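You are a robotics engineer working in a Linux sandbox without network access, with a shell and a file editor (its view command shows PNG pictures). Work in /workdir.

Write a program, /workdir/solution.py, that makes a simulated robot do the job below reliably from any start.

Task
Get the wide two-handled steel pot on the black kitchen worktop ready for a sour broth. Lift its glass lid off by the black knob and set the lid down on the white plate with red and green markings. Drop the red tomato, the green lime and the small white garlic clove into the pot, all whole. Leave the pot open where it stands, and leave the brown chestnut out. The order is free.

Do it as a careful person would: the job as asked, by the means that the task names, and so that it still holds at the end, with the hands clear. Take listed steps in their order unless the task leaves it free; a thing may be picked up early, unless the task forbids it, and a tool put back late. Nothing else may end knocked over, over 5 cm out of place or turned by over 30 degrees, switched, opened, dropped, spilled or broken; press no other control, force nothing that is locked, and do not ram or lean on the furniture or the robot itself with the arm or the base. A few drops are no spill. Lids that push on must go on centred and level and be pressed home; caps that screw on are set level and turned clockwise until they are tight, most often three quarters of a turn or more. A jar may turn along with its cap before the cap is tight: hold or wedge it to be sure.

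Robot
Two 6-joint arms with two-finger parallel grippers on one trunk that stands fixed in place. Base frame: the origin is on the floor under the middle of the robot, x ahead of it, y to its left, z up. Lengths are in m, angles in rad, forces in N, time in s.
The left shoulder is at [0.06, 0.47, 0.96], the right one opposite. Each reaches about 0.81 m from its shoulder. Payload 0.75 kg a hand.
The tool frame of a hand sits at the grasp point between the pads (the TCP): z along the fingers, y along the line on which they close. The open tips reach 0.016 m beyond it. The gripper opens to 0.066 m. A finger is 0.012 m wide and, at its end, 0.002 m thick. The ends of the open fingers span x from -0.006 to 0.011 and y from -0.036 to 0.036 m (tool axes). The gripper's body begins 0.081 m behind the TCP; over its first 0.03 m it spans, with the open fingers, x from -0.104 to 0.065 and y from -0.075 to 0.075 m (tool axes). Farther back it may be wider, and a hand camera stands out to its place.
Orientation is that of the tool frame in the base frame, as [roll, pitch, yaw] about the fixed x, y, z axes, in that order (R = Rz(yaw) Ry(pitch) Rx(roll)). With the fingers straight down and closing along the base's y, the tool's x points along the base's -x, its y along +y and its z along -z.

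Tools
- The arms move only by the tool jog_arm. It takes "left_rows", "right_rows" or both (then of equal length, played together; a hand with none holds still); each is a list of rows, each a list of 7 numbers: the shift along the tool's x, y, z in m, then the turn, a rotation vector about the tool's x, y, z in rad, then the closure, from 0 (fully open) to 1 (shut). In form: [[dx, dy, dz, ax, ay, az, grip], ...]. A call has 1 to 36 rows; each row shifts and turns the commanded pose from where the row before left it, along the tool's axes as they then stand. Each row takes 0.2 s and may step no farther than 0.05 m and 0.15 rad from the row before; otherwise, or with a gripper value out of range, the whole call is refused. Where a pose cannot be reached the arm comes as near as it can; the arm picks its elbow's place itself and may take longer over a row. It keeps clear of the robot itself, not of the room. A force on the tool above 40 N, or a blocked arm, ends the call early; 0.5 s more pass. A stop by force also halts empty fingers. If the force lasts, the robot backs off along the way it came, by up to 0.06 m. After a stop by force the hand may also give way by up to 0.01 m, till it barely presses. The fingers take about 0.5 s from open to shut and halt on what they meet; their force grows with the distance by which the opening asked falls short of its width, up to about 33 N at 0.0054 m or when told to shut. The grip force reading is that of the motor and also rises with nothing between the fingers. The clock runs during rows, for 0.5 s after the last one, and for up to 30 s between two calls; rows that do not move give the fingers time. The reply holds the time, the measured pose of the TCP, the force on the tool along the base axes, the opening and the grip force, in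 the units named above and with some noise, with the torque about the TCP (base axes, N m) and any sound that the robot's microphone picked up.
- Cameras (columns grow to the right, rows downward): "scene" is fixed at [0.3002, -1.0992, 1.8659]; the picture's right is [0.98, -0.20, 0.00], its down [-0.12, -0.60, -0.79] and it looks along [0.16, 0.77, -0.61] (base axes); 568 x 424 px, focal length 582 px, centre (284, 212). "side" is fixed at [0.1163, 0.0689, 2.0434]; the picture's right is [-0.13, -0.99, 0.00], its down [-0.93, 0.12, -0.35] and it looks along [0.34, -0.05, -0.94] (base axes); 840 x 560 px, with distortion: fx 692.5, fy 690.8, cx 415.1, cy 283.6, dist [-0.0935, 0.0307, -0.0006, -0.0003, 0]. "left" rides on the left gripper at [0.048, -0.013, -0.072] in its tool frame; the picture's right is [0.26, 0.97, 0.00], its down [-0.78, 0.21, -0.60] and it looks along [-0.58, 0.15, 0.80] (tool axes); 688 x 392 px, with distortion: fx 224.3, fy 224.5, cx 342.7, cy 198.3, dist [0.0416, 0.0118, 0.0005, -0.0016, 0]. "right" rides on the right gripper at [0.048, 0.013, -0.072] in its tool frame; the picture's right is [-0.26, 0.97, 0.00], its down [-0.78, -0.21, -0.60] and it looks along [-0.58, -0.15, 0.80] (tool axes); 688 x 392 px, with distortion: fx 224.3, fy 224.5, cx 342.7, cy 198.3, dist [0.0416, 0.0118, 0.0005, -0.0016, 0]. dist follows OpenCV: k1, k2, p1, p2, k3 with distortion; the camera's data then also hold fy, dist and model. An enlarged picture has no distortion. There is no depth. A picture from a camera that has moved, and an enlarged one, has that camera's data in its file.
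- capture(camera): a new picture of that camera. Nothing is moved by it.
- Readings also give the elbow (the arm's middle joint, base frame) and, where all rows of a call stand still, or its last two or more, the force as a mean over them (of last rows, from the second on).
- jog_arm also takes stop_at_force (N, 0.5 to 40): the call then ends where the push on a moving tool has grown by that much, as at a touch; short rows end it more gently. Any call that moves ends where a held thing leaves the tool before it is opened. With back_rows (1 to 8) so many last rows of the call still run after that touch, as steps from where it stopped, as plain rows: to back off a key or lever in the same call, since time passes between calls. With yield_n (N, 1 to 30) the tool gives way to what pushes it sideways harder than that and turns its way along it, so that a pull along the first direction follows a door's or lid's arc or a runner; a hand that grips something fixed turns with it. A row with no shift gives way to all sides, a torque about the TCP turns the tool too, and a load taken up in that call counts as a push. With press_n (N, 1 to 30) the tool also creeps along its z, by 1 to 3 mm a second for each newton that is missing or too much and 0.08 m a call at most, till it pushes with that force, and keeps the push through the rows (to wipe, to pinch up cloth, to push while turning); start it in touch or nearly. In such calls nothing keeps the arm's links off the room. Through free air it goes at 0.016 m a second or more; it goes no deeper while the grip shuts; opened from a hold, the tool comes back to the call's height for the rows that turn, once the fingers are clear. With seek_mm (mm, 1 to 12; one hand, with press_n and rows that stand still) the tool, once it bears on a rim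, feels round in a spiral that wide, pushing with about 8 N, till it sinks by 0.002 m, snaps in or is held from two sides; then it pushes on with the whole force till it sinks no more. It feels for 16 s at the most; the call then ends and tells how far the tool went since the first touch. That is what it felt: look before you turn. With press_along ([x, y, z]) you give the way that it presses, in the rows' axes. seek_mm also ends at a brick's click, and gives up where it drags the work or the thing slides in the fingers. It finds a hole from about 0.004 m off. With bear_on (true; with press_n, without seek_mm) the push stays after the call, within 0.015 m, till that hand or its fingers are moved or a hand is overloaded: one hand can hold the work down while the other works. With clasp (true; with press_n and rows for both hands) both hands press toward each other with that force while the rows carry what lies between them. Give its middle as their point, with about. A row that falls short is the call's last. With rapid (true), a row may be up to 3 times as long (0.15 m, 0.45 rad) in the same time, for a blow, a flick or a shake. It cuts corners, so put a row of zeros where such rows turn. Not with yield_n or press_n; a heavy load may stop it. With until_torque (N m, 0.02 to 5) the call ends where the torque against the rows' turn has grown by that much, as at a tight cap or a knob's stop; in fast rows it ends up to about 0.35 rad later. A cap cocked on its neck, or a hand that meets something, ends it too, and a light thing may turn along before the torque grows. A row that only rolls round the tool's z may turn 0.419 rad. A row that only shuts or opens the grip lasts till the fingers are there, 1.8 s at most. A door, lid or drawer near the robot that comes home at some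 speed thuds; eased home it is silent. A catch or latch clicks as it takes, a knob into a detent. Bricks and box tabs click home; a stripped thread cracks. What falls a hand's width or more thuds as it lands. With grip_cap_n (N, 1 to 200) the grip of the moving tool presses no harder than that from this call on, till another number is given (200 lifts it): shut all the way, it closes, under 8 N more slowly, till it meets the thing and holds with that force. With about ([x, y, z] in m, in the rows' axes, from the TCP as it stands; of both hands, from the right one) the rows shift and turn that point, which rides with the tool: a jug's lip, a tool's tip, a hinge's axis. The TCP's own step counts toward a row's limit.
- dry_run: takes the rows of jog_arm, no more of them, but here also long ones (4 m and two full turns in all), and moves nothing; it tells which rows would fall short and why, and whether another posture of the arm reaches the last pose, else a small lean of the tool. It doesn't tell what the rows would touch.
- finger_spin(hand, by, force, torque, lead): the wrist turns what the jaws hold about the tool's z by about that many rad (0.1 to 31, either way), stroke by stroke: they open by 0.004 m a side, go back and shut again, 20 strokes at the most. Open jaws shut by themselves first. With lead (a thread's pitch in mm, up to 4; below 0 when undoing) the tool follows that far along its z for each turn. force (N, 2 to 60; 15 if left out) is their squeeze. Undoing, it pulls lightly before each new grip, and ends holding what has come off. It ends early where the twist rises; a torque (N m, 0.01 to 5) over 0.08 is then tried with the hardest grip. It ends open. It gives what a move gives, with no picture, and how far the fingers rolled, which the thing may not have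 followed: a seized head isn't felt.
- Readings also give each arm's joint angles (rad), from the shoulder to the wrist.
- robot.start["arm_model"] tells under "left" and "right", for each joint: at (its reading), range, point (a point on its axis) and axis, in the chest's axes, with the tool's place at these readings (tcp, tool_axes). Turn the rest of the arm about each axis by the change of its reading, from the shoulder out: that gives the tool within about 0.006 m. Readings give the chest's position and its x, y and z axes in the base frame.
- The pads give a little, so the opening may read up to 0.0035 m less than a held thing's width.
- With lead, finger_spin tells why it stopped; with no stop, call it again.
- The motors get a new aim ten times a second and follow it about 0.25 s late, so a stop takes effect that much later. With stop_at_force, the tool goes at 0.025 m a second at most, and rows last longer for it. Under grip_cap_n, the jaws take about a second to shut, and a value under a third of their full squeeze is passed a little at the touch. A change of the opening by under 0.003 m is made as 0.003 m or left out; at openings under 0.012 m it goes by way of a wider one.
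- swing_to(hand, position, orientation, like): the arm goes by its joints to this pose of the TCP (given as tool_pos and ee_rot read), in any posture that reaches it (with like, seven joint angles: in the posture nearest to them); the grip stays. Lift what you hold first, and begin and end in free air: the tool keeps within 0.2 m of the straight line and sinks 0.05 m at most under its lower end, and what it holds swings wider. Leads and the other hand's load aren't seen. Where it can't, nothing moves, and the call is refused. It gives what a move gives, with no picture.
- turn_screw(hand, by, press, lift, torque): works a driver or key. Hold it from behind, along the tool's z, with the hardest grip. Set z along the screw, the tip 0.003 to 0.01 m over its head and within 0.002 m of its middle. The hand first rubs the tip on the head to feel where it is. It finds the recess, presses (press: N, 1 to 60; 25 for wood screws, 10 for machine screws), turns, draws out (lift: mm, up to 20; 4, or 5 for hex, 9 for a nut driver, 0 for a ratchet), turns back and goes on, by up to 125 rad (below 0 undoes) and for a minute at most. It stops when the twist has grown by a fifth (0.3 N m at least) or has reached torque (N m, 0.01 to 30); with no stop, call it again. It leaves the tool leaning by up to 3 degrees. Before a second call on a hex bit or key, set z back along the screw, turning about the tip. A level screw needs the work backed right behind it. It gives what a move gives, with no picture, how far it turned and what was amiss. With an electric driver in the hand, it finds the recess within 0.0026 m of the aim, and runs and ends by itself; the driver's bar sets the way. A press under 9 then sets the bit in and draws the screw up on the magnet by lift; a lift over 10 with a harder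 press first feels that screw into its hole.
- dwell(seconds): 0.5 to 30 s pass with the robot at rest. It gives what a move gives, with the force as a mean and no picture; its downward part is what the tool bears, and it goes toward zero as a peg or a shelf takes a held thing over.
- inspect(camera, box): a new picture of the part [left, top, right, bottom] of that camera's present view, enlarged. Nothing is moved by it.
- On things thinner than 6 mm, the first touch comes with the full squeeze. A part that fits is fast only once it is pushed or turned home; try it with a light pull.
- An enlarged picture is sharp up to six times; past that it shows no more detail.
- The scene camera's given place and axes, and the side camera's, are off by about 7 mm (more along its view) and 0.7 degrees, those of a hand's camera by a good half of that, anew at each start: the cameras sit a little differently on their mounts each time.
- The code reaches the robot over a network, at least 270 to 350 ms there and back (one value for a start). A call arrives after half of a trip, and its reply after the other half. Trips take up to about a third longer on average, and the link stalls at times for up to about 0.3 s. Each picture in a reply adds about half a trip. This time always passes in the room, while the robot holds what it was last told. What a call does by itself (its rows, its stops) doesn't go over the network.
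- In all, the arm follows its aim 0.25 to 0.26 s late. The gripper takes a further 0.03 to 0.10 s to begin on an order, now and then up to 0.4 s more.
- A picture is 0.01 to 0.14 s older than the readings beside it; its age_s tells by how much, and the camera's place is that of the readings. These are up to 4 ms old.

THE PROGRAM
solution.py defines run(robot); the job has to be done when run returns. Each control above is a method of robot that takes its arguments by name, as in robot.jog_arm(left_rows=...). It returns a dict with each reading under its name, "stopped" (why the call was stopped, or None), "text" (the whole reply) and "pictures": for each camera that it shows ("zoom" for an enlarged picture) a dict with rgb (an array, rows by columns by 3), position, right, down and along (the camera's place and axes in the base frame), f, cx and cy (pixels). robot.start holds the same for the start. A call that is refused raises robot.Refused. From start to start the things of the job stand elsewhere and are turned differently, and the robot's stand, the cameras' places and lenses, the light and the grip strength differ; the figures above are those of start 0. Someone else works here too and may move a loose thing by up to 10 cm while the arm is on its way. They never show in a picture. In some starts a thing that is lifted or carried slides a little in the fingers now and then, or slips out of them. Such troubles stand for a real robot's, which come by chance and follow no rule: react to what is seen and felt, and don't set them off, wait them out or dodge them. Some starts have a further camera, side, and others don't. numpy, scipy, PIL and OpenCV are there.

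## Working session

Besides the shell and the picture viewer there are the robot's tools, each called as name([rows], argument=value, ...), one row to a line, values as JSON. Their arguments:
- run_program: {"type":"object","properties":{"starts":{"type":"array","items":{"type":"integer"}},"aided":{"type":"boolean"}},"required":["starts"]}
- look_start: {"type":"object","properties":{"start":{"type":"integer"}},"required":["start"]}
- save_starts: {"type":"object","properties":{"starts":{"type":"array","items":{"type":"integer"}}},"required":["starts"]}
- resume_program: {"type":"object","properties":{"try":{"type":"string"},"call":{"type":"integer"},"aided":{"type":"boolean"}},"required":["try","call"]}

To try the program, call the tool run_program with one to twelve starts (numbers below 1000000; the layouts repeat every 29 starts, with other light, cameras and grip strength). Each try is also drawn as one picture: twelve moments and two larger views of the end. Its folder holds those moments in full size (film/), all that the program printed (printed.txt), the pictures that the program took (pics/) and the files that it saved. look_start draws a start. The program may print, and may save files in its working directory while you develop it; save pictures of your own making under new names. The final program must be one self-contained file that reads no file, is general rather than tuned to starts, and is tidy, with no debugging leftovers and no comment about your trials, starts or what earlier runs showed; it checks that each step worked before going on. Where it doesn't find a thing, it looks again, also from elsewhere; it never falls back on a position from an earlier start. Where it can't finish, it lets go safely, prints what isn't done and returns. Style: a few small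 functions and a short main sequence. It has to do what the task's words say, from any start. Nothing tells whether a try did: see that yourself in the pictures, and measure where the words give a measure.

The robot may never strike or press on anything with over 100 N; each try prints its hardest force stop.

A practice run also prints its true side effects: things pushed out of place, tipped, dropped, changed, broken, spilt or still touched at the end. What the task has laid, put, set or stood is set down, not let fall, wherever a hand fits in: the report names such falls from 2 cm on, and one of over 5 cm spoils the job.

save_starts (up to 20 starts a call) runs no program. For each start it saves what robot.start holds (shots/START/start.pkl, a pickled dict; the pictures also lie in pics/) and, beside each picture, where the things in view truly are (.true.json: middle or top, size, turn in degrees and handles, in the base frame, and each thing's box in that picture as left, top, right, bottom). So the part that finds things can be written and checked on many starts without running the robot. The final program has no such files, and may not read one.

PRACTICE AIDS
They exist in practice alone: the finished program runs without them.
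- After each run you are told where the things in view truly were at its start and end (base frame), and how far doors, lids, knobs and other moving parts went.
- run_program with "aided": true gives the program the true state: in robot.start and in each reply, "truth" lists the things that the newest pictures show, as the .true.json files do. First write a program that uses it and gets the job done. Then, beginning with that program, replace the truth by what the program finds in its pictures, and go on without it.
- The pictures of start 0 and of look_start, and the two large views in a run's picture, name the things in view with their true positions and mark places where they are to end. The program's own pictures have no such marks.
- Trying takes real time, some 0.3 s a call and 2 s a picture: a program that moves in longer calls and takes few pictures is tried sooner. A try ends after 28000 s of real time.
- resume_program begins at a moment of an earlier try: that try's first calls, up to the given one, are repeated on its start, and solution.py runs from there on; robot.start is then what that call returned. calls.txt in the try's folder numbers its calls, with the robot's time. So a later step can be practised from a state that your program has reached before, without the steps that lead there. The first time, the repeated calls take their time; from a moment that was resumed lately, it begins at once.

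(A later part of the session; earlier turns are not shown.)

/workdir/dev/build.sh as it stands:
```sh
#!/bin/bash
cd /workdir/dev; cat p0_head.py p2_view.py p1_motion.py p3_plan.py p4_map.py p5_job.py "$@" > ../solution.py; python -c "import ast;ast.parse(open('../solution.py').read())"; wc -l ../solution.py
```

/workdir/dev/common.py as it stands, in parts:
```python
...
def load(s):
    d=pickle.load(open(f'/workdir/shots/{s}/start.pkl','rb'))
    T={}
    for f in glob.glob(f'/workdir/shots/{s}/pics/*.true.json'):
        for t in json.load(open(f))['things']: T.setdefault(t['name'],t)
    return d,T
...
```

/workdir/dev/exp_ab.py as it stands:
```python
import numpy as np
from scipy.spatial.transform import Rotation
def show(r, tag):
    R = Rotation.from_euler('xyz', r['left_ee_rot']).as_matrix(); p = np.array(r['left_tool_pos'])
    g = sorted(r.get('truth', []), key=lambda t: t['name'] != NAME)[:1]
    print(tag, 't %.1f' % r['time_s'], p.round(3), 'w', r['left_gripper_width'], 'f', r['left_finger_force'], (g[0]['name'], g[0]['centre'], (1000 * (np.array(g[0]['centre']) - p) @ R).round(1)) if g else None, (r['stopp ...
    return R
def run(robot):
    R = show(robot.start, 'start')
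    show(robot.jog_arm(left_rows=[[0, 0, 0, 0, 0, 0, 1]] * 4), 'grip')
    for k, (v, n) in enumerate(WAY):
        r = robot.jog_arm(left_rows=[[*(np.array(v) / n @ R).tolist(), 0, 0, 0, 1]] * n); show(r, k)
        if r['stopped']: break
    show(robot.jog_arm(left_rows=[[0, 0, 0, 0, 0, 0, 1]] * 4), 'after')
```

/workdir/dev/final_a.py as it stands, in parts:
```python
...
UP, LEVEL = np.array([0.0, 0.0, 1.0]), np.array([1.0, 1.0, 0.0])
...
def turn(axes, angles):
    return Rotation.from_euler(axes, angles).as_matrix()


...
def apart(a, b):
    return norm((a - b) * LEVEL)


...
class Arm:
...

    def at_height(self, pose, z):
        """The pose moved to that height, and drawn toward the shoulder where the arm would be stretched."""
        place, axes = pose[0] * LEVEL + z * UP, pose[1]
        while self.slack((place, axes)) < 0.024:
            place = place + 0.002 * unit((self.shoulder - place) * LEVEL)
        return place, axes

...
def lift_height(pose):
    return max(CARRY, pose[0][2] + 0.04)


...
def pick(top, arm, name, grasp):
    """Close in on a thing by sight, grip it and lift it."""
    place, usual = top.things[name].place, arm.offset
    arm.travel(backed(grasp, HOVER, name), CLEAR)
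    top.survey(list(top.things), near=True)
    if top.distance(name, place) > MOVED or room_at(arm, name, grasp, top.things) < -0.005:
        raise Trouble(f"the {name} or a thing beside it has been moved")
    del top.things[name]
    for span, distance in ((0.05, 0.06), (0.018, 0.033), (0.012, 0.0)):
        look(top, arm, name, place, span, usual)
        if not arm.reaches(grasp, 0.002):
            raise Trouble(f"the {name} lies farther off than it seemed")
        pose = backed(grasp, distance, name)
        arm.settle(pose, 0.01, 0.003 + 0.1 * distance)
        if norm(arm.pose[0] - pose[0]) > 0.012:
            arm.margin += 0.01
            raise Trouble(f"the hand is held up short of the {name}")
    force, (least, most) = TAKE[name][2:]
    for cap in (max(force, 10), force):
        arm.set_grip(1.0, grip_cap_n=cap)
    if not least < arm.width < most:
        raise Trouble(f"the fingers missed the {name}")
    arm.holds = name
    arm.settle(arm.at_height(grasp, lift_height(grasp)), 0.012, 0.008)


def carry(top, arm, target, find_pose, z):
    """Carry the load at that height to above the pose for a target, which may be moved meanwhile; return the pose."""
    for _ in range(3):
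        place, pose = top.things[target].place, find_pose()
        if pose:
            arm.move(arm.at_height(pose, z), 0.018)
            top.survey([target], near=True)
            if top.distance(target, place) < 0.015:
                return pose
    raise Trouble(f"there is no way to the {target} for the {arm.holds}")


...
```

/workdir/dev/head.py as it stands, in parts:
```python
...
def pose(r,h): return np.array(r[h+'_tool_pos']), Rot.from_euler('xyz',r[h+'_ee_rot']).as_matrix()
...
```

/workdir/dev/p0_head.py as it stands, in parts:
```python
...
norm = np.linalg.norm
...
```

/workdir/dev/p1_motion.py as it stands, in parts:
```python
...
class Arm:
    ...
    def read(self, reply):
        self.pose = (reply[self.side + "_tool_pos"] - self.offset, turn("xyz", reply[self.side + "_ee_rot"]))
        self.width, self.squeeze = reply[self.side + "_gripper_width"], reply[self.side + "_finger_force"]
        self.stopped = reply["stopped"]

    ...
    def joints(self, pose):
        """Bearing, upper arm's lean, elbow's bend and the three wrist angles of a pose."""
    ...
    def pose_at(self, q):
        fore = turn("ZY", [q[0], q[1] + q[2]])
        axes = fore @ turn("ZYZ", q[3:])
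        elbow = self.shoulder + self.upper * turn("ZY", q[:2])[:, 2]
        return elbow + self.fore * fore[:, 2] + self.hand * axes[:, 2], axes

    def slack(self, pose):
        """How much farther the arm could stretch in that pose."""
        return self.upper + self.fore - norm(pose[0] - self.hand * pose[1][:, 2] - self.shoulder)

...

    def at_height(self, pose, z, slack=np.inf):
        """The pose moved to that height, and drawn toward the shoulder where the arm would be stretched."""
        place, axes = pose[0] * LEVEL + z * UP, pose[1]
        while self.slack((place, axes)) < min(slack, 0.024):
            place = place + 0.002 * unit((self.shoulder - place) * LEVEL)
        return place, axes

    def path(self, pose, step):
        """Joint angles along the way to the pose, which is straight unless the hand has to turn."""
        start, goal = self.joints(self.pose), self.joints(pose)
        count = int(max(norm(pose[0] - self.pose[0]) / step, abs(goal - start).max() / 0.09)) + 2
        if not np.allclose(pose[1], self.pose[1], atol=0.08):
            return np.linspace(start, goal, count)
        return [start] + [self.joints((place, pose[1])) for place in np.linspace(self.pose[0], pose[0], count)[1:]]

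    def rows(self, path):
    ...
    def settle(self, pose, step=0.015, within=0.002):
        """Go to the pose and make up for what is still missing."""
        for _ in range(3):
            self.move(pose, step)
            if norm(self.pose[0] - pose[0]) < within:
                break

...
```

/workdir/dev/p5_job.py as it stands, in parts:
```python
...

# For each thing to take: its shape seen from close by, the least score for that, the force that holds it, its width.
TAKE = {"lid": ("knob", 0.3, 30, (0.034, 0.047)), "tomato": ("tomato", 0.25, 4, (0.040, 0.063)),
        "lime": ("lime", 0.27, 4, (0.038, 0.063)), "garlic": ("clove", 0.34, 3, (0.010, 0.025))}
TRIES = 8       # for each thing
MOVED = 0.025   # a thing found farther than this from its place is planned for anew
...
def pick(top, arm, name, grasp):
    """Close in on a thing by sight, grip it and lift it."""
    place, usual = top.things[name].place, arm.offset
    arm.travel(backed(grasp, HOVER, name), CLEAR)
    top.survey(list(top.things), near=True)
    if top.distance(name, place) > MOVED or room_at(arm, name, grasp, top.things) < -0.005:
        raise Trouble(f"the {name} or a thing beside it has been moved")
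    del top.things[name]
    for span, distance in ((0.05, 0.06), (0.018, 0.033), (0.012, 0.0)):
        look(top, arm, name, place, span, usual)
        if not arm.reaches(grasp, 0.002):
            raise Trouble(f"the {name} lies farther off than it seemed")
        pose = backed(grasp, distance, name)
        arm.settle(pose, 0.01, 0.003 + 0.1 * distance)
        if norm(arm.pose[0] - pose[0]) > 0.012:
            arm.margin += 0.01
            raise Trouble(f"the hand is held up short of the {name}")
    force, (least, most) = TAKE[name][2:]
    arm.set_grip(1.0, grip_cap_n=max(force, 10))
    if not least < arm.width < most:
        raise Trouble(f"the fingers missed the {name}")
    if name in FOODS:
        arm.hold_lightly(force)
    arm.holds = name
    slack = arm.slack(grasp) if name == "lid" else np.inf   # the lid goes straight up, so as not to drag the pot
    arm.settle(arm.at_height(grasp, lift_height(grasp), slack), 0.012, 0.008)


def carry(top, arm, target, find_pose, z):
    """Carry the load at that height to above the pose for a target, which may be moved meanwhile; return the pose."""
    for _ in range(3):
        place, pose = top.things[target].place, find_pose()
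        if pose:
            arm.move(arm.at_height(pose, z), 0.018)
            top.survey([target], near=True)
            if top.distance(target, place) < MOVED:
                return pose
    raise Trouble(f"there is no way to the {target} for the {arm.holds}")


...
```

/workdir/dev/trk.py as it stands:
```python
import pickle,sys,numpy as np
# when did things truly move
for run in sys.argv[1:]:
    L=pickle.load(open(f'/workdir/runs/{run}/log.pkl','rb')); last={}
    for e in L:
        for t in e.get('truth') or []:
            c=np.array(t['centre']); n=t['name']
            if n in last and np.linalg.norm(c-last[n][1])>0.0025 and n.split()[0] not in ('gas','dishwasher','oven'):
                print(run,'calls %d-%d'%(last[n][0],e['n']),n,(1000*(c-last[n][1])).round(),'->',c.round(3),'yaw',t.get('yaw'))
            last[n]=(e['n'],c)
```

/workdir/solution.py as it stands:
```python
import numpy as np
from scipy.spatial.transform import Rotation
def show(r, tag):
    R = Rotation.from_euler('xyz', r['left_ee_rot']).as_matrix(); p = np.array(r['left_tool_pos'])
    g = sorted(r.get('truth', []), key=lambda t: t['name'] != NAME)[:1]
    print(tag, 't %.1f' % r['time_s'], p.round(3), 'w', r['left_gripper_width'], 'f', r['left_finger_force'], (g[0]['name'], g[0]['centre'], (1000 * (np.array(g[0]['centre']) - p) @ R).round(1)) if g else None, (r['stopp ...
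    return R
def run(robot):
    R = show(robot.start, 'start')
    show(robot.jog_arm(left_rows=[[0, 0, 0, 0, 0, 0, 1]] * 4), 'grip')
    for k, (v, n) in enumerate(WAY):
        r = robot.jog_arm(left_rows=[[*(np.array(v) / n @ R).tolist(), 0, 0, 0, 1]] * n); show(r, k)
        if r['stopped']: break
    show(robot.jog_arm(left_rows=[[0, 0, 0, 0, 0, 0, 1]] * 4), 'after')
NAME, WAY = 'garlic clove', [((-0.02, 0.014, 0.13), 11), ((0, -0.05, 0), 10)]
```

resume_program(try="runs/035_start900009", call=68, aided=true)

```text
start 900009: the program ran to its end; ended at 193 s after 4 calls; force stops 0; side effects: tomato is still touched; picture: runs/036_start900009/film.png
truly, at the start (base frame, m): steel pot lid middle [0.585, -0.073, 1.028], turned -90.0 degrees; breakfast plate middle [0.602, -0.298, 0.931], turned 1.0 degrees; tomato middle [0.663, 0.107, 0.944], turned 36.0 degrees; steel pot middle [0.585, -0.073, 0.962], turned 0.0 degrees; lime middle [0.562, 0.184, 0.943], turned -142.0 degrees; garlic clove middle [0.53, 0.334, 0.931], turned -165.0 degrees
truly, at the end (base frame, m): steel pot lid middle [0.603, -0.294, 0.966], turned -90.0 degrees; breakfast plate middle [0.602, -0.298, 0.931], turned 1.0 degrees; tomato middle [0.582, 0.037, 1.021], turned 33.0 degrees; steel pot middle [0.586, -0.08, 0.962], turned 0.0 degrees; lime middle [0.583, -0.068, 0.947], turned 142.0 degrees; garlic clove middle [0.53, 0.334, 0.931], turned -165.0 degrees; chestnut middle [0.698, 0.208, 0.929], turned -90.0 degrees; dishwasher start button middle [0.509, 0.177, 0.806], slid to -0.0 (shut 0.0, open 0.002); kitchen top drawer middle [0.722, -0.12, 0.764], slid to 0.0 (shut 0.0, open 0.41); kettle switch middle [0.819, 0.39, 0.958], turned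 to 0.0 degrees (shut 0.0, open 14.0)
truly, parts that move: dishwasher program dial turns from 0 (shut) to 240 (open) degrees: 0 at the start, 0 to 0 on the way, 0 at the end; dishwasher power button slides from 0 (shut) to 2 (open) mm: -0 at the start, -0 to -0 on the way, -0 at the end; kitchen top drawer slides from 0 (shut) to 410 (open) mm: 0 at the start, 0 to 0 on the way, 0 at the end; dishwasher start button slides from 0 (shut) to 2 (open) mm: -0 at the start, -0 to -0 on the way, -0 at the end; kettle switch turns from 0 (shut) to 14 (open) degrees: 0 at the start, 0 to 0 on the way, 0 at the end
start t 182.1 [0.661 0.1   0.96 ] w 0.0526 f 5.1 ('tomato', [0.665, 0.108, 0.945], array([11.6,  9.4,  8.6])) 
grip t 183.8 [0.661 0.1   0.959] w 0.0526 f 5.0 ('tomato', [0.665, 0.108, 0.945], array([11.5,  9.4,  8.5])) 
0 t 186.9 [0.642 0.111 1.061] w 0.0534 f 2.8 ('tomato', [0.645, 0.121, 1.043], array([15. , 10.3, 10.1])) 
1 t 189.8 [0.588 0.014 1.085] w 0.0534 f 3.3 ('tomato', [0.584, 0.033, 1.031], array([49.9, 14.2, 24.4])) 
after t 192.6 [0.588 0.017 1.04 ] w 0.0526 f 3.3 ('tomato', [0.582, 0.037, 1.021], array([24.7, 14.1,  3.5]))
```

```bash
cd /workdir/dev; (cat exp_ab.py; echo "NAME, WAY = 'garlic clove', [((-0.02, 0.014, 0.13), 11), ((0, -0.05, 0), 10)]") > ../solution.py
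```

```text
(no output)
```

resume_program(try="runs/035_start900009", call=109, aided=true)

```text
start 900009: the program ran to its end; ended at 314 s after 3 calls; force stops 2, the hardest at 40 N; side effects: steel pot was pushed out of place; picture: runs/037_start900009/film.png
truly, at the start (base frame, m): steel pot lid middle [0.585, -0.073, 1.028], turned -90.0 degrees; breakfast plate middle [0.602, -0.298, 0.931], turned 1.0 degrees; tomato middle [0.663, 0.107, 0.944], turned 36.0 degrees; steel pot middle [0.585, -0.073, 0.962], turned 0.0 degrees; lime middle [0.562, 0.184, 0.943], turned -142.0 degrees; garlic clove middle [0.53, 0.334, 0.931], turned -165.0 degrees
truly, at the end (base frame, m): steel pot lid middle [0.606, -0.324, 0.966], turned -100.0 degrees; breakfast plate middle [0.604, -0.326, 0.931], turned -9.0 degrees; tomato middle [0.739, 0.173, 0.948], turned -167.0 degrees; steel pot middle [0.623, -0.135, 0.962], turned 6.0 degrees; lime middle [0.618, -0.123, 0.947], turned 148.0 degrees; garlic clove middle [0.585, -0.164, 0.931], turned 115.0 degrees; kitchen top drawer middle [0.722, -0.12, 0.764], slid to 0.0 (shut 0.0, open 0.41); chestnut middle [0.698, 0.208, 0.929], turned -90.0 degrees
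truly, parts that move: kitchen top drawer slides from 0 (shut) to 410 (open) mm: 0 at the start, 0 to 0 on the way, 0 at the end; kettle switch turns from 0 (shut) to 14 (open) degrees: 0 at the start, 0 to 0 on the way, 0 at the end; dishwasher program dial turns from 0 (shut) to 240 (open) degrees: 0 at the start, 0 to 0 on the way, 0 at the end
start t 306.6 [ 0.547 -0.064  0.955] w 0.0 f 10.9 ('garlic clove', [0.585, -0.164, 0.931], array([-53.4, -40.2,  86.5])) 
grip t 308.5 [ 0.547 -0.064  0.955] w 0.0 f 11.7 ('garlic clove', [0.585, -0.164, 0.931], array([-52.8, -40.1,  87. ])) 
0 t 311.9 [ 0.527 -0.046  0.991] w 0.0 f 0.0 ('garlic clove', [0.585, -0.164, 0.931], array([-62.5, -37.9, 124.3])) stopped in row 9 (left hand): the force on the tool passed its limit a
after t 313.5 [ 0.526 -0.046  0.977] w 0.0 f 0.1 ('garlic clove', [0.585, -0.164, 0.931], array([-73. , -37.9, 113.3]))
```

```bash
cd /workdir/dev; cat > exp_low.py <<'E'
import numpy as np
from scipy.spatial.transform import Rotation
def show(r, tag):
    R = Rotation.from_euler('xyz', r['right_ee_rot']).as_matrix(); p = np.array(r['right_tool_pos'])
    g = [t for t in r.get('truth', []) if t['name'] == 'tomato']
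    print(tag, 't %.1f' % r['time_s'], p.round(4), 'w', r['right_gripper_width'], 'f', r['right_finger_force'], (g[0]['centre'], (1000 * (np.array(g[0]['centre']) - p) @ R).round(1)) if g else None, (r['stopped'] or '')[:70])
    return R
def run(robot):
    R = show(robot.start, 'start')
    show(robot.jog_arm(right_rows=[[0, 0, 0, 0, 0, 0, 0]] * 4), 'open')
    show(robot.jog_arm(right_rows=[[*(np.array(LOW) / 2 @ R).tolist(), 0, 0, 0, 0]] * 2), 'lower')
    for cap in (10, 4): show(robot.jog_arm(right_rows=[[0, 0, 0, 0, 0, 0, 1]] * 4, grip_cap_n=cap), 'grip')
    robot.capture(camera='right')
    for k, (v, n) in enumerate(WAY):
        r = robot.jog_arm(right_rows=[[*(np.array(v) / n @ R).tolist(), 0, 0, 0, 1]] * n); show(r, k)
        if r['stopped']: break
    for k in range(2): show(robot.jog_arm(right_rows=[[0, 0, 0, 0, 0, 0, 1]] * 4), 'after')
    robot.capture(camera='right')
E
(cat exp_low.py; echo "LOW, WAY = (0, 0, -0.006), [((-0.02, -0.02, 0.126), 11), ((0, 0, 0.02), 8)]") > ../solution.py
```

```text
(no output)
```

resume_program(try="runs/024_start10011", call=66, aided=true)

```text
start 10011: the program ran to its end; ended at 190 s after 9 calls; force stops 0; side effects: none; picture: runs/038_start10011/film.png
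truly, at the start (base frame, m): steel pot lid middle [0.585, -0.148, 1.028], turned -90.0 degrees; breakfast plate middle [0.59, -0.358, 0.931], turned -90.0 degrees; tomato middle [0.581, 0.057, 0.944], turned -101.0 degrees; steel pot middle [0.585, -0.148, 0.962], turned 0.0 degrees; lime middle [0.535, 0.209, 0.943], turned 147.0 degrees; garlic clove middle [0.498, 0.347, 0.931], turned -134.0 degrees; dishwasher program dial middle [0.5, 0.459, 0.812], turned to 0.0 degrees (shut 0.0, open 240.0); dishwasher power button middle [0.509, 0.522, 0.806], slid to -0.0 (shut 0.0, open 0.002)
truly, at the end (base frame, m): steel pot lid middle [0.592, -0.361, 0.966], turned -90.0 degrees; breakfast plate middle [0.59, -0.358, 0.931], turned -90.0 degrees; tomato middle [0.506, 0.026, 0.944], turned 7.0 degrees; steel pot middle [0.585, -0.148, 0.962], turned 0.0 degrees; lime middle [0.535, 0.209, 0.943], turned 147.0 degrees; garlic clove middle [0.498, 0.347, 0.931], turned -134.0 degrees; chestnut middle [0.698, 0.133, 0.929], turned -90.0 degrees; dishwasher start button middle [0.509, 0.177, 0.806], slid to -0.0 (shut 0.0, open 0.002); kitchen top drawer middle [0.722, -0.12, 0.764], slid to 0.0 (shut 0.0, open 0.41); dishwasher program dial middle [0.5, 0.459, 0.812], turned to 0.0 degrees (shut 0.0, open 240.0); dishwasher power button middle [0.509, 0.522, 0.806], slid to -0.0 (shut 0.0, open 0.002)
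truly, parts that move: dishwasher program dial turns from 0 (shut) to 240 (open) degrees: 0 at the start, 0 to 0 on the way, 0 at the end; dishwasher power button slides from 0 (shut) to 2 (open) mm: -0 at the start, -0 to -0 on the way, -0 at the end; dishwasher start button slides from 0 (shut) to 2 (open) mm: -0 at the start, -0 to -0 on the way, -0 at the end; kitchen top drawer slides from 0 (shut) to 410 (open) mm: 0 at the start, 0 to 0 on the way, 0 at the end; kettle switch turns from 0 (shut) to 14 (open) degrees: 0 at the start, 0 to 0 on the way, 0 at the end
start t 174.3 [0.5428 0.0658 0.9504] w 0.0532 f 5.1 ([0.545, 0.061, 0.945], array([ 5.1, -5.2,  2.2])) 
open t 176.9 [0.5432 0.0653 0.9508] w 0.066 f 0.1 ([0.546, 0.061, 0.944], array([ 5.8, -5.1,  3.7])) 
lower t 178.2 [0.5434 0.0657 0.9485] w 0.066 f 0.1 ([0.546, 0.061, 0.944], array([ 4.1, -5.3,  2. ])) 
grip t 180.6 [0.5438 0.0653 0.9466] w 0.0517 f 8.7 ([0.546, 0.061, 0.945], array([ 1.7, -4.8,  0.3])) 
grip t 182.2 [0.5435 0.0649 0.9462] w 0.0522 f 5.5 ([0.546, 0.06, 0.944], array([ 2.3, -5.4,  0.5])) 
0 t 186.5 [0.5251 0.0457 1.042 ] w 0.0313 f 0.0 ([0.506, 0.026, 0.945], array([93.5, -3.4, 37.5])) stopped in row 11 (right hand): the held thing left the tool; the comm
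after t 188.1 [0.5252 0.045  1.0404] w 0.0046 f 0.1 ([0.506, 0.026, 0.944], array([92.8, -2.5, 37.6])) 
after t 189.7 [0.5253 0.0451 1.0408] w 0.0 f 13.8 ([0.506, 0.026, 0.944], array([93.2, -2.6, 37.7]))
```

```bash
cd /workdir/dev; mkdir -p old4; cp p*.py old4/; cp old3/p*.py .; python3 - <<'E'
def sub(f,a,b):
    s=open(f).read(); assert s.count(a)==1,(f,a,s.count(a)); open(f,'w').write(s.replace(a,b))
sub('p1_motion.py','''    def at_height(self, pose, z):
        """The pose moved to that height, and drawn toward the shoulder where the arm would be stretched."""
        place, axes = pose[0] * LEVEL + z * UP, pose[1]
        while self.slack((place, axes)) < 0.024:
''','''    def at_height(self, pose, z, slack=np.inf):
        """The pose moved to that height, and drawn toward the shoulder where the arm would be stretched."""
        place, axes = pose[0] * LEVEL + z * UP, pose[1]
        while self.slack((place, axes)) < min(slack, 0.024):
''')
sub('p5_job.py','''# For each thing to take: its shape seen from close by, the least score for that, the force that holds it,
# and its width. The foods are held lightly, since a hard squeeze shoots a round thing away when it slips.
''','''# For each thing to take: its shape seen from close by, the least score for that, the force that holds it, its width.
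''')
sub('p5_job.py','''    arm.settle(arm.at_height(grasp, lift_height(grasp)), 0.012, 0.008)
''','''    slack = arm.slack(grasp) if name == "lid" else np.inf   # the lid goes straight up, so as not to drag the pot
    arm.settle(arm.at_height(grasp, lift_height(grasp), slack), 0.012, 0.008)
''')
sub('p5_job.py','''place) < 0.015:''','''place) < MOVED:''')
E
./build.sh; diff final_a.py ../solution.py; grep -l "arm was stopped" ../runs/*/printed.txt; python3 trk.py 035_start10023 | head -9;  python3 trk.py 035_start900009 | grep "pot \["; sed -n '/^\[3[5-9]\]\|^\[4[0-9]\]/p' ../runs/035_start10023/notes.txt | grep -v "says\|  see" | cut -c1-170
```

```text
751 ../solution.py
257c257
<     def at_height(self, pose, z):
---
>     def at_height(self, pose, z, slack=np.inf):
260c260
<         while self.slack((place, axes)) < 0.024:
---
>         while self.slack((place, axes)) < min(slack, 0.024):
591,592c591
< # For each thing to take: its shape seen from close by, the least score for that, the force that holds it,
< # and its width. The foods are held lightly, since a hard squeeze shoots a round thing away when it slips.
---
> # For each thing to take: its shape seen from close by, the least score for that, the force that holds it, its width.
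639c638,639
<     arm.settle(arm.at_height(grasp, lift_height(grasp)), 0.012, 0.008)
---
>     slack = arm.slack(grasp) if name == "lid" else np.inf   # the lid goes straight up, so as not to drag the pot
>     arm.settle(arm.at_height(grasp, lift_height(grasp), slack), 0.012, 0.008)
649c649
<             if top.distance(target, place) < 0.015:
---
>             if top.distance(target, place) < MOVED:
035_start10023 calls 37-38 steel pot lid [-4. -5.  7.] -> [0.597 0.037 1.035] yaw 96.0
035_start10023 calls 40-41 steel pot lid [-1. -3. 11.] -> [0.594 0.033 1.045] yaw 96.0
035_start10023 calls 41-42 steel pot lid [-4.  0. 17.] -> [0.59  0.033 1.062] yaw 97.0
035_start10023 calls 43-44 steel pot lid [  2. -14. -21.] -> [0.593 0.018 1.04 ] yaw 97.0
035_start10023 calls 44-45 steel pot lid [  25. -296.   25.] -> [ 0.618 -0.278  1.065] yaw 96.0
035_start10023 calls 47-48 steel pot lid [  1.  -3. -66.] -> [ 0.619 -0.281  0.999] yaw 95.0
035_start10023 calls 48-49 steel pot lid [  2.  -1. -29.] -> [ 0.621 -0.282  0.97 ] yaw 94.0
035_start10023 calls 49-50 steel pot lid [-2.  2. -2.] -> [ 0.619 -0.28   0.968] yaw 95.0
035_start10023 calls 69-70 tomato [ -2.   1. 104.] -> [0.523 0.216 1.049] yaw 144.0
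035_start900009 calls 46-47 steel pot [ 1. -7.  0.] -> [ 0.586 -0.08   0.962] yaw 0.0
[35] LOOK knob [0.594, 0.032, 1.052] score 0.45 range 0.128 from guess [1.2, 0.3, -0.2] ('from truth', [-8.4, -8.9, -0.2])
[35]    offset [-0.4, 19.5, 1.9]
[36]   move r settle [0.593, 0.033, 1.055] err [0.0, 0.4, -0.9] bend 0.49 sag [0, 19, 6, -8, 6, 0] w 0.0661
[37] GRIP right 1.0 w 0.0403 [0.594, 0.034, 1.054]
[38] STOP stopped in row 4 (right hand): the force on the tool passed its limit at 40 N (the readings are from after the stop); the commanded pose is now the measured one
[39] STOP stopped in row 3 (right hand): the force on the tool passed its limit at 40 N (the readings are from after the stop); the commanded pose is now the measured one
[40] STOP stopped in row 3 (right hand): the force on the tool passed its limit at 40 N (the readings are from after the stop); the commanded pose is now the measured one
[41]   move r settle [0.583, 0.023, 1.095] err [3.9, 1.0, -22.8] bend 0.51 sag [-2, 43, 22, 6, -17, -8] w 0.0403
[42] STOP stopped in row 2 (right hand): the force on the tool passed its limit at 40 N (the readings are from after the stop); the commanded pose is now the measured one
[43]   move r settle [0.583, 0.023, 1.095] err [0.3, -0.4, -7.0] bend 0.52 sag [0, 18, 26, 1, -14, -2] w 0.0403
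[44] STOP stopped in row 3 (right hand): the force on the tool passed its limit at 40 N (the readings are from after the stop); the commanded pose is now the measured one
[45]   move r carry [0.611, -0.288, 1.095] err [2.5, 1.7, -12.6] bend 1.29 sag [3, 40, 9, 11, -5, -13] w 0.0403
[48]   move r settle [0.611, -0.288, 1.012] err [-0.1, -0.2, 4.2] bend 1.44 sag [2, 33, 10, 18, -5, -23] w 0.0403
[49]   move r set_down [0.611, -0.288, 0.986] err [1.7, -0.8, 0.7] bend 1.47 sag [1, 36, 4, 19, -6, -20] w 0.0403
```

```bash
cd /workdir/dev; cat > t_dip.py <<'E'
import pickle,sys,glob,numpy as np,importlib.util
spec=importlib.util.spec_from_file_location('S','/workdir/solution.py'); S=importlib.util.module_from_spec(spec); spec.loader.exec_module(S)
rows=[]
for f in sorted(sum([glob.glob(f'/workdir/runs/{p}_*/log.pkl') for p in sys.argv[1:]],[])):
    L=pickle.load(open(f,'rb')); truth={}; prev=None
    class R: start=L[0]
    arms={s:S.Arm(R,s) for s in ('left','right')}
    for e in L:
        before={k:v.copy() for k,v in truth.items()}
        for t in e.get('truth') or []: truth[t['name']]=np.array(t['centre'])
        if e.get('tag'): side,name=e['tag'][:2]
        if e['call']!='jog_arm': continue
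        if 'carry' in e['stack'] and name!='lid' and prev:
            a=arms[side]; a.read(e); goal=a.pose; a.read(prev)
            P=[a.pose_at(q) for q in a.path(goal,0.018)]
            z=np.array([p[0][2] for p in P]); low=np.array([(p[0]+S.HAND@p[1].T)[:,2].min() for p in P])
            moved=S.norm(truth['steel pot']-before['steel pot'])
            rows.append((round(1000*(z.min()-min(z[0],z[-1]))),f.split('/')[-2],e['n'],name,'z %.3f %.3f %.3f'%(z[0],z.min(),z[-1]),'lowest hand %.3f'%low.min(),'pot moved %.0f'%(1000*moved)))
        prev=e
rows.sort(); print(len(rows),np.percentile([r[0] for r in rows],[0,10,50]))
for r in rows[:6]: print(*r)
print()
for r in rows:
    if not r[-1].endswith(' 0'): print(*r)
E
python3 t_dip.py 015 016 017 018 019 022 023 025 031 035
```

```text
175 [-25. -12.   0.]
-25 019_start444 95 lime z 1.054 1.029 1.060 lowest hand 1.019 pot moved 0
-24 019_start900009 48 lime z 1.060 1.034 1.057 lowest hand 1.028 pot moved 0
-24 022_start0 81 lime z 1.057 1.033 1.058 lowest hand 1.019 pot moved 0
-24 035_start900009 47 lime z 1.061 1.035 1.059 lowest hand 1.029 pot moved 7
-23 023_start0 94 lime z 1.057 1.032 1.055 lowest hand 1.016 pot moved 0
-23 025_start10005 69 lime z 1.055 1.030 1.053 lowest hand 1.014 pot moved 0

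-24 035_start900009 47 lime z 1.061 1.035 1.059 lowest hand 1.029 pot moved 7
```

```bash
cd /workdir/dev; python3 - <<'E'
def sub(f,a,b):
    s=open(f).read(); assert s.count(a)==1,(f,a,s.count(a)); open(f,'w').write(s.replace(a,b))
sub('p5_job.py','''    slack = arm.slack(grasp) if name == "lid" else np.inf   # the lid goes straight up, so as not to drag the pot
    arm.settle(arm.at_height(grasp, lift_height(grasp), slack), 0.012, 0.008)
''','''    if name == "lid":   # straight up before the arm draws in, so as not to drag the pot
        arm.settle(arm.at_height(grasp, lift_height(grasp), arm.slack(grasp)), 0.012, 0.008)
    arm.settle(arm.at_height(grasp, lift_height(grasp)), 0.012, 0.008)
''')
sub('p1_motion.py','''        """Joint angles along the way to the pose, which is straight unless the hand has to turn."""
        start, goal = self.joints(self.pose), self.joints(pose)
        count = int(max(norm(pose[0] - self.pose[0]) / step, abs(goal - start).max() / 0.09)) + 2
        if not np.allclose(pose[1], self.pose[1], atol=0.08):
            return np.linspace(start, goal, count)
        return [start] + [self.joints((place, pose[1])) for place in np.linspace(self.pose[0], pose[0], count)[1:]]
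''','''        """Joint angles on the way to the pose: along the straight line or, if the hand has to turn, not below it."""
        start, goal = self.joints(self.pose), self.joints(pose)
        count = int(max(norm(pose[0] - self.pose[0]) / step, abs(goal - start).max() / 0.09)) + 2
        line, path = np.linspace(self.pose[0], pose[0], count), np.linspace(start, goal, count)
        if np.allclose(pose[1], self.pose[1], atol=0.08):
            return [start] + [self.joints((place, pose[1])) for place in line[1:]]
        for q, place in zip(path, line):
            q[1] -= max(0, place[2] - self.pose_at(q)[0][2]) / apart(place, self.shoulder)
        return path
''')
E
./build.sh; awk 'length>120' p*.py; python3 t_dip.py 015 016 017 018 019 022 023 025 031 035; ./build.sh rec.py
```

```text
755 ../solution.py
175 [0. 0. 0.]
0 015_start1001 46 tomato z 1.061 1.060 1.060 lowest hand 1.051 pot moved 0
0 015_start1001 90 lime z 1.060 1.060 1.065 lowest hand 1.055 pot moved 0
0 015_start1001 133 garlic z 1.060 1.060 1.067 lowest hand 1.064 pot moved 0
0 015_start123456 47 tomato z 1.062 1.062 1.068 lowest hand 1.053 pot moved 0
0 015_start123456 90 lime z 1.058 1.058 1.068 lowest hand 1.062 pot moved 0
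0 015_start123456 133 garlic z 1.059 1.059 1.071 lowest hand 1.066 pot moved 0

0 035_start900009 47 lime z 1.061 1.059 1.059 lowest hand 1.029 pot moved 7
841 ../solution.py
```

run_program(starts=[900009,10023,444,10005], aided=true)

```text
start 900009: the program ran to its end; ended at 256 s after 106 calls; force stops 0; side effects: none; picture: runs/039_start900009/film.png
truly, at the start (base frame, m): steel pot lid middle [0.585, -0.073, 1.028], turned -90.0 degrees; breakfast plate middle [0.602, -0.298, 0.931], turned 1.0 degrees; tomato middle [0.663, 0.107, 0.944], turned 36.0 degrees; steel pot middle [0.585, -0.073, 0.962], turned 0.0 degrees; lime middle [0.562, 0.184, 0.943], turned -142.0 degrees; garlic clove middle [0.53, 0.334, 0.931], turned -165.0 degrees
truly, at the end (base frame, m): steel pot lid middle [0.604, -0.296, 0.966], turned -90.0 degrees; breakfast plate middle [0.602, -0.298, 0.931], turned 1.0 degrees; tomato middle [0.542, -0.071, 0.95], turned 146.0 degrees; steel pot middle [0.585, -0.073, 0.962], turned 0.0 degrees; lime middle [0.596, -0.059, 0.947], turned 149.0 degrees; garlic clove middle [0.606, 0.003, 0.931], turned 143.0 degrees; dishwasher program dial middle [0.5, 0.459, 0.812], turned to 0.0 degrees (shut 0.0, open 240.0)
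truly, parts that move: dishwasher program dial turns from 0 (shut) to 240 (open) degrees: 0 at the start, 0 to 0 on the way, 0 at the end; dishwasher power button slides from 0 (shut) to 2 (open) mm: -0 at the start, -0 to -0 on the way, -0 at the end; kitchen top drawer slides from 0 (shut) to 410 (open) mm: 0 at the start, 0 to 0 on the way, 0 at the end; kettle switch turns from 0 (shut) to 14 (open) degrees: 0 at the start, 0 to 0 on the way, 0 at the end; dishwasher start button slides from 0 (shut) to 2 (open) mm: -0 at the start, -0 to -0 on the way, -0 at the end
liR liL toL gaL calls 106 pictures 46 time 254.5 side

start 10023: the program ran to its end; ended at 386 s after 175 calls; force stops 21, the hardest at 40 N; side effects: none; picture: runs/039_start10023/film.png
truly, at the start (base frame, m): steel pot lid middle [0.602, 0.041, 1.028], turned 96.0 degrees; breakfast plate middle [0.619, -0.28, 0.931], turned -154.0 degrees; tomato middle [0.525, 0.217, 0.944], turned 145.0 degrees; steel pot middle [0.602, 0.041, 0.962], turned -174.0 degrees; lime middle [0.62, 0.271, 0.943], turned 157.0 degrees; garlic clove middle [0.608, 0.372, 0.931], turned -28.0 degrees; dishwasher start button middle [0.509, 0.177, 0.806], slid to -0.0 (shut 0.0, open 0.002)
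truly, at the end (base frame, m): steel pot lid middle [0.616, -0.276, 0.966], turned 95.0 degrees; breakfast plate middle [0.618, -0.28, 0.931], turned -153.0 degrees; tomato middle [0.571, 0.019, 0.951], turned 114.0 degrees; steel pot middle [0.587, 0.026, 0.962], turned -174.0 degrees; lime middle [0.574, 0.074, 0.947], turned -133.0 degrees; garlic clove middle [0.614, 0.048, 0.931], turned -168.0 degrees
truly, parts that move: dishwasher start button slides from 0 (shut) to 2 (open) mm: -0 at the start, -0 to -0 on the way, -0 at the end; kettle switch turns from 0 (shut) to 14 (open) degrees: 0 at the start, 0 to 0 on the way, 0 at the end; kitchen top drawer slides from 0 (shut) to 410 (open) mm: 0 at the start, 0 to 0 on the way, 0 at the end; gas hob front left knob turns from 0 (shut) to 160 (open) degrees: 0 at the start, 0 to 0 on the way, 0 at the end
 the tool passed its limit at 40 N (the reading]
[call 23 stopped: stopped in row 3 (right hand): the force on the tool passed its limit at 40 N (the reading]
[call 24 stopped: stopped in row 3 (right hand): the force on the tool passed its limit at 40 N (the reading]
[call 25 stopped: stopped in row 3 (right hand): the force on the tool passed its limit at 40 N (the reading]
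Trouble: the right arm was stopped: stopped in row 3 (right hand): the force on the tool passed its limit at 40 N (the readings are from after the stop); the commanded pose is now the measured one
[call 26 stopped: stopped in row 3 (right hand): the force on the tool passed its limit at 40 N (the reading]
[call 27 stopped: stopped in row 3 (right hand): the force on the tool passed its limit at 40 N (the reading]
[call 29 stopped: stopped in row 1 (right hand): the force on the tool passed its limit at 40 N (the reading]
[call 35 stopped: stopped in row 7 (right hand): the force on the tool passed its limit at 40 N (the reading]
[call 38 stopped: stopped in row 4 (right hand): the force on the tool passed its limit at 40 N (the reading]
[call 39 stopped: stopped in row 3 (right hand): the force on the tool passed its limit at 40 N (the reading]
[call 40 stopped: stopped in row 3 (right hand): the force on the tool passed its limit at 40 N (the reading]
Trouble: the lid lies farther off than it seemed
Trouble: the lid lies farther off than it seemed
[call 78 stopped: stopped in row 4 (right hand): the force on the tool passed its limit at 40 N (the reading]
[call 79 stopped: stopped in row 3 (right hand): the force on the tool passed its limit at 40 N (the reading]
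[call 80 stopped: stopped in row 4 (right hand): the force on the tool passed its limit at 40 N (the reading]
[call 82 stopped: stopped in row 2 (right hand): the force on the tool passed its limit at 40 N (the reading]
[call 83 stopped: stopped in row 2 (right hand): the force on the tool passed its limit at 40 N (the reading]
[call 85 stopped: stopped in row 2 (right hand): the force on the tool passed its limit at 40 N (the reading]
[call 87 stopped: stopped in row 3 (right hand): the force on the tool passed its limit at 40 N (the reading]
[call 88 stopped: stopped in row 3 (right hand): the force on the tool passed its limit at 40 N (the reading]
[call 90 stopped: stopped in row 2 (right hand): the force on the tool passed its limit at 40 N (the reading]
liR liR liR liR toL liL gaL calls 175 pictures 64 time 385.1 side

start 444: the program ran to its end; ended at 248 s after 103 calls; force stops 0; side effects: none; picture: runs/039_start444/film.png
truly, at the start (base frame, m): steel pot lid middle [0.607, -0.09, 1.028], turned -87.0 degrees; breakfast plate middle [0.59, -0.31, 0.931], turned -90.0 degrees; tomato middle [0.627, 0.155, 0.944], turned 162.0 degrees; steel pot middle [0.607, -0.09, 0.962], turned 3.0 degrees; lime middle [0.626, 0.317, 0.943], turned 100.0 degrees; garlic clove middle [0.502, 0.323, 0.931], turned -10.0 degrees; dishwasher start button middle [0.509, 0.227, 0.806], slid to -0.0 (shut 0.0, open 0.002)
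truly, at the end (base frame, m): steel pot lid middle [0.592, -0.304, 0.966], turned -87.0 degrees; breakfast plate middle [0.59, -0.31, 0.931], turned -90.0 degrees; tomato middle [0.567, -0.046, 0.952], turned 177.0 degrees; steel pot middle [0.607, -0.09, 0.962], turned 3.0 degrees; lime middle [0.561, -0.13, 0.946], turned -144.0 degrees; garlic clove middle [0.596, -0.032, 0.931], turned 120.0 degrees
truly, parts that move: dishwasher start button slides from 0 (shut) to 2 (open) mm: -0 at the start, -0 to -0 on the way, -0 at the end; kitchen top drawer slides from 0 (shut) to 410 (open) mm: 0 at the start, 0 to 0 on the way, 0 at the end; kettle switch turns from 0 (shut) to 14 (open) degrees: 0 at the start, 0 to 0 on the way, 0 at the end; dishwasher program dial turns from 0 (shut) to 240 (open) degrees: 0 at the start, 0 to 0 on the way, 0 at the end; dishwasher power button slides from 0 (shut) to 2 (open) mm: -0 at the start, -0 to -0 on the way, -0 at the end
liR toL gaL liL calls 103 pictures 46 time 246.6 side

start 10005: the program ran to its end; ended at 280 s after 111 calls; force stops 0; side effects: none; picture: runs/039_start10005/film.png
truly, at the start (base frame, m): steel pot lid middle [0.585, -0.148, 1.028], turned -90.0 degrees; breakfast plate middle [0.59, -0.358, 0.931], turned -90.0 degrees; tomato middle [0.622, 0.056, 0.944], turned -145.0 degrees; steel pot middle [0.585, -0.148, 0.962], turned 0.0 degrees; lime middle [0.52, 0.159, 0.943], turned -116.0 degrees; garlic clove middle [0.497, 0.397, 0.931], turned -63.0 degrees; dishwasher program dial middle [0.5, 0.459, 0.812], turned to 0.0 degrees (shut 0.0, open 240.0); dishwasher power button middle [0.509, 0.521, 0.806], slid to -0.0 (shut 0.0, open 0.002)
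truly, at the end (base frame, m): steel pot lid middle [0.59, -0.368, 0.966], turned -93.0 degrees; breakfast plate middle [0.59, -0.358, 0.931], turned -90.0 degrees; tomato middle [0.57, -0.122, 0.948], turned -170.0 degrees; steel pot middle [0.585, -0.148, 0.962], turned 0.0 degrees; lime middle [0.543, -0.171, 0.947], turned 89.0 degrees; garlic clove middle [0.578, -0.069, 0.931], turned 0.0 degrees; dishwasher program dial middle [0.5, 0.459, 0.812], turned to 0.0 degrees (shut 0.0, open 240.0); dishwasher power button middle [0.509, 0.521, 0.806], slid to -0.0 (shut 0.0, open 0.002)
truly, parts that move: dishwasher program dial turns from 0 (shut) to 240 (open) degrees: 0 at the start, 0 to 0 on the way, 0 at the end; dishwasher power button slides from 0 (shut) to 2 (open) mm: -0 at the start, -0 to -0 on the way, -0 at the end; kitchen top drawer slides from 0 (shut) to 410 (open) mm: 0 at the start, 0 to 0 on the way, 0 at the end; kettle switch turns from 0 (shut) to 14 (open) degrees: 0 at the start, 0 to 0 on the way, 0 at the end; gas hob front left knob turns from 0 (shut) to 160 (open) degrees: 0 at the start, 0 to 0 on the way, 0 at the end
Trouble: the lid is not where it was seen
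liR toL liL liR gaL calls 111 pictures 51 time 278.7 side
```

```bash
cd /workdir/dev; ./build.sh > /dev/null; cat > t_stops.py <<'E'
import pickle,sys,numpy as np
run,side,a,b=sys.argv[1],sys.argv[2],int(sys.argv[3]),int(sys.argv[4])
L=pickle.load(open(f'/workdir/runs/{run}/log.pkl','rb')); truth={}
for e in L:
    for t in e.get('truth') or []: truth[t['name']]=np.array(t['centre'])
    if a<=e['n']<=b and e['call']=='jog_arm':
        q=np.array(e[side+'_joint angles'])
        print(e['n'],[s for s in e['stack'] if s not in('jog','move','move2','grip2','call')][0][:8].ljust(8),np.round(e[side+'_tool_pos'],3),'q',q[[1,3,5]].round(2),'F',np.round(e[side+'_contact_force']),'lid',truth['steel pot lid'].round(3),'pot',truth['steel pot'][:2].round(3),(e['stopped'] or '')[11:16])
E
python3 t_stops.py 039_start10023 right 17 44; echo;  python3 t_stops.py 039_start10023 right 75 93; echo; python3 t_stops.py 031_start10023 right 27 35
```

```text
18 settle   [0.595 0.052 1.061] q [0.92 0.48 0.65] F [-25. -26.  -7.] lid [0.602 0.041 1.028] pot [0.602 0.041] 
19 set_grip [0.595 0.052 1.061] q [0.93 0.45 0.66] F [-3. -3.  4.] lid [0.602 0.042 1.028] pot [0.602 0.041] 
20 set_grip [0.595 0.053 1.061] q [0.93 0.45 0.66] F [-3. -3.  4.] lid [0.602 0.042 1.028] pot [0.602 0.041] 
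21 settle   [0.587 0.046 1.073] q [0.89 0.46 0.73] F [-22. -26.  -8.] lid [0.595 0.036 1.039] pot [0.602 0.041] row 4
22 settle   [0.588 0.047 1.065] q [0.87 0.53 0.67] F [-11. -12.  -3.] lid [0.595 0.036 1.032] pot [0.6  0.04] row 3
23 settle   [0.588 0.047 1.063] q [0.86 0.56 0.64] F [ -9. -10.  -5.] lid [0.595 0.035 1.029] pot [0.6   0.039] row 3
24 settle   [0.588 0.046 1.062] q [0.86 0.57 0.64] F [-11. -12.  -4.] lid [0.594 0.035 1.029] pot [0.599 0.038] row 3
25 settle   [0.588 0.046 1.061] q [0.85 0.6  0.62] F [2. 2. 2.] lid [0.594 0.034 1.028] pot [0.599 0.038] row 3
26 travel   [0.581 0.038 1.066] q [0.78 0.69 0.61] F [-25. -28. -10.] lid [0.588 0.027 1.033] pot [0.59  0.029] row 3
27 travel   [0.575 0.033 1.066] q [0.74 0.76 0.58] F [-23. -26.  -9.] lid [0.582 0.021 1.032] pot [0.587 0.026] row 3
28 travel   [0.571 0.03  1.08 ] q [0.71 0.77 0.6 ] F [  1.  -1. -13.] lid [0.578 0.019 1.047] pot [0.587 0.026] 
29 travel   [0.567 0.027 1.1  ] q [0.68 0.78 0.6 ] F [-20. -22. -12.] lid [0.575 0.017 1.067] pot [0.587 0.026] row 1
30 travel   [0.569 0.03  1.092] q [0.7  0.77 0.59] F [-21. -22. -10.] lid [0.577 0.019 1.058] pot [0.587 0.026] 
31 travel   [0.592 0.052 1.081] q [0.97 0.31 0.77] F [-14. -15.  -5.] lid [0.599 0.042 1.047] pot [0.587 0.026] 
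32 settle   [0.593 0.052 1.067] q [1.   0.27 0.8 ] F [-7. -8. -0.] lid [0.599 0.042 1.034] pot [0.587 0.026] 
33 settle   [0.592 0.054 1.069] q [1.02 0.23 0.82] F [-6. -8. -1.] lid [0.598 0.043 1.045] pot [0.587 0.026] 
34 settle   [0.595 0.053 1.079] q [1.01 0.23 0.8 ] F [1. 2. 0.] lid [0.6   0.043 1.042] pot [0.587 0.026] 
35 set_down [0.594 0.051 1.066] q [0.89 0.52 0.62] F [-22. -25. -10.] lid [0.602 0.041 1.033] pot [0.587 0.026] row 7
36 set_down [0.594 0.052 1.066] q [0.9  0.52 0.61] F [23. 25. 12.] lid [0.602 0.042 1.033] pot [0.587 0.026] 
37 set_grip [0.594 0.052 1.062] q [0.89 0.52 0.61] F [-1. -2. -1.] lid [0.602 0.042 1.033] pot [0.587 0.026] 
38 set_down [0.582 0.043 1.065] q [0.81 0.64 0.62] F [-22. -26.  -9.] lid [0.601 0.042 1.033] pot [0.587 0.026] row 4
39 set_down [0.579 0.039 1.062] q [0.78 0.71 0.59] F [-23. -25.  -9.] lid [0.601 0.042 1.033] pot [0.587 0.026] row 3
40 set_down [0.576 0.035 1.065] q [0.75 0.76 0.57] F [-18. -20.  -4.] lid [0.601 0.042 1.033] pot [0.587 0.026] row 3
41 set_down [0.57  0.032 1.083] q [0.71 0.78 0.58] F [ -1.  -1. -11.] lid [0.601 0.042 1.033] pot [0.587 0.026] 
42 travel   [0.557 0.016 1.13 ] q [0.62 0.78 0.65] F [ 3.  3. -7.] lid [0.601 0.042 1.033] pot [0.587 0.026] 
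43 travel   [ 0.372 -0.467  1.176] q [-0.67  2.03  0.86] F [11.  2.  8.] lid [0.601 0.042 1.033] pot [0.587 0.026] 

75 settle   [0.6   0.058 1.065] q [0.92 0.51 0.54] F [-24. -27.  -7.] lid [0.601 0.042 1.033] pot [0.587 0.026] 
76 set_grip [0.6   0.058 1.065] q [0.92 0.49 0.56] F [-20. -22.   0.] lid [0.601 0.042 1.033] pot [0.587 0.026] 
77 set_grip [0.6   0.058 1.065] q [0.92 0.49 0.56] F [-19. -21.  -0.] lid [0.601 0.042 1.033] pot [0.587 0.026] 
78 settle   [0.596 0.052 1.07 ] q [0.88 0.53 0.57] F [-26. -29. -12.] lid [0.597 0.036 1.037] pot [0.587 0.026] row 4
79 settle   [0.596 0.052 1.068] q [0.87 0.56 0.55] F [-23. -26. -10.] lid [0.596 0.035 1.036] pot [0.587 0.026] row 3
80 settle   [0.593 0.053 1.071] q [0.86 0.57 0.55] F [-21. -22.  -8.] lid [0.594 0.036 1.039] pot [0.587 0.026] row 4
81 settle   [0.592 0.047 1.081] q [0.85 0.56 0.59] F [ -1.  -1. -13.] lid [0.591 0.031 1.049] pot [0.587 0.026] 
82 settle   [0.591 0.045 1.09 ] q [0.83 0.58 0.58] F [-12. -13.  -5.] lid [0.591 0.029 1.058] pot [0.587 0.026] row 2
83 settle   [0.59  0.048 1.092] q [0.84 0.55 0.6 ] F [12. 14.  5.] lid [0.59  0.031 1.06 ] pot [0.587 0.026] row 2
84 settle   [0.59  0.048 1.09 ] q [0.84 0.56 0.6 ] F [ 0.  0. -9.] lid [0.59  0.032 1.058] pot [0.587 0.026] 
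85 settle   [0.588 0.047 1.096] q [0.82 0.58 0.58] F [-20. -21.  -9.] lid [0.588 0.031 1.064] pot [0.587 0.026] row 2
86 settle   [0.59  0.046 1.102] q [0.83 0.55 0.6 ] F [-24. -26. -13.] lid [0.59 0.03 1.07] pot [0.587 0.026] 
87 settle   [0.587 0.045 1.08 ] q [0.81 0.64 0.56] F [-25. -27. -10.] lid [0.586 0.027 1.048] pot [0.587 0.026] row 3
88 settle   [0.586 0.042 1.066] q [0.78 0.72 0.51] F [-23. -26. -10.] lid [0.584 0.024 1.034] pot [0.587 0.026] row 3
89 settle   [0.581 0.038 1.082] q [0.74 0.76 0.5 ] F [  0.  -1. -12.] lid [0.579 0.02  1.05 ] pot [0.587 0.026] 
90 settle   [0.577 0.036 1.102] q [0.71 0.78 0.48] F [-2. -3.  3.] lid [0.577 0.018 1.07 ] pot [0.587 0.026] row 2
91 settle   [0.577 0.036 1.101] q [0.71 0.78 0.49] F [-11. -12. -10.] lid [0.576 0.018 1.068] pot [0.587 0.026] 
92 carry    [ 0.617 -0.254  1.092] q [0.26 1.54 0.47] F [22.  7. -2.] lid [ 0.613 -0.271  1.068] pot [0.587 0.026] 

27 settle   [0.596 0.056 1.059] q [0.97 0.38 0.7 ] F [-19. -22.  -6.] lid [0.602 0.041 1.028] pot [0.602 0.041] 
28 set_grip [0.598 0.056 1.057] q [0.99 0.35 0.7 ] F [16. 18. 10.] lid [0.602 0.043 1.028] pot [0.602 0.041] 
29 set_grip [0.598 0.056 1.057] q [0.99 0.35 0.7 ] F [14. 16.  8.] lid [0.602 0.043 1.028] pot [0.602 0.041] 
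30 settle   [0.587 0.044 1.063] q [0.83 0.62 0.62] F [-25. -29. -11.] lid [0.591 0.031 1.034] pot [0.594 0.032] row 4
31 settle   [0.58  0.038 1.061] q [0.78 0.72 0.58] F [-24. -27. -10.] lid [0.585 0.024 1.032] pot [0.588 0.027] row 3
32 settle   [0.576 0.034 1.068] q [0.74 0.77 0.56] F [-13. -14.  -4.] lid [0.581 0.021 1.039] pot [0.587 0.026] row 4
33 settle   [0.572 0.031 1.078] q [0.72 0.78 0.58] F [  1.  -1. -12.] lid [0.578 0.019 1.049] pot [0.587 0.026] 
34 settle   [0.567 0.029 1.099] q [0.68 0.78 0.59] F [  1.  -1. -12.] lid [0.573 0.017 1.07 ] pot [0.587 0.026] 
35 carry    [ 0.613 -0.264  1.108] q [0.22 1.51 0.49] F [21.  6. -2.] lid [ 0.617 -0.274  1.086] pot [0.587 0.026] 
```

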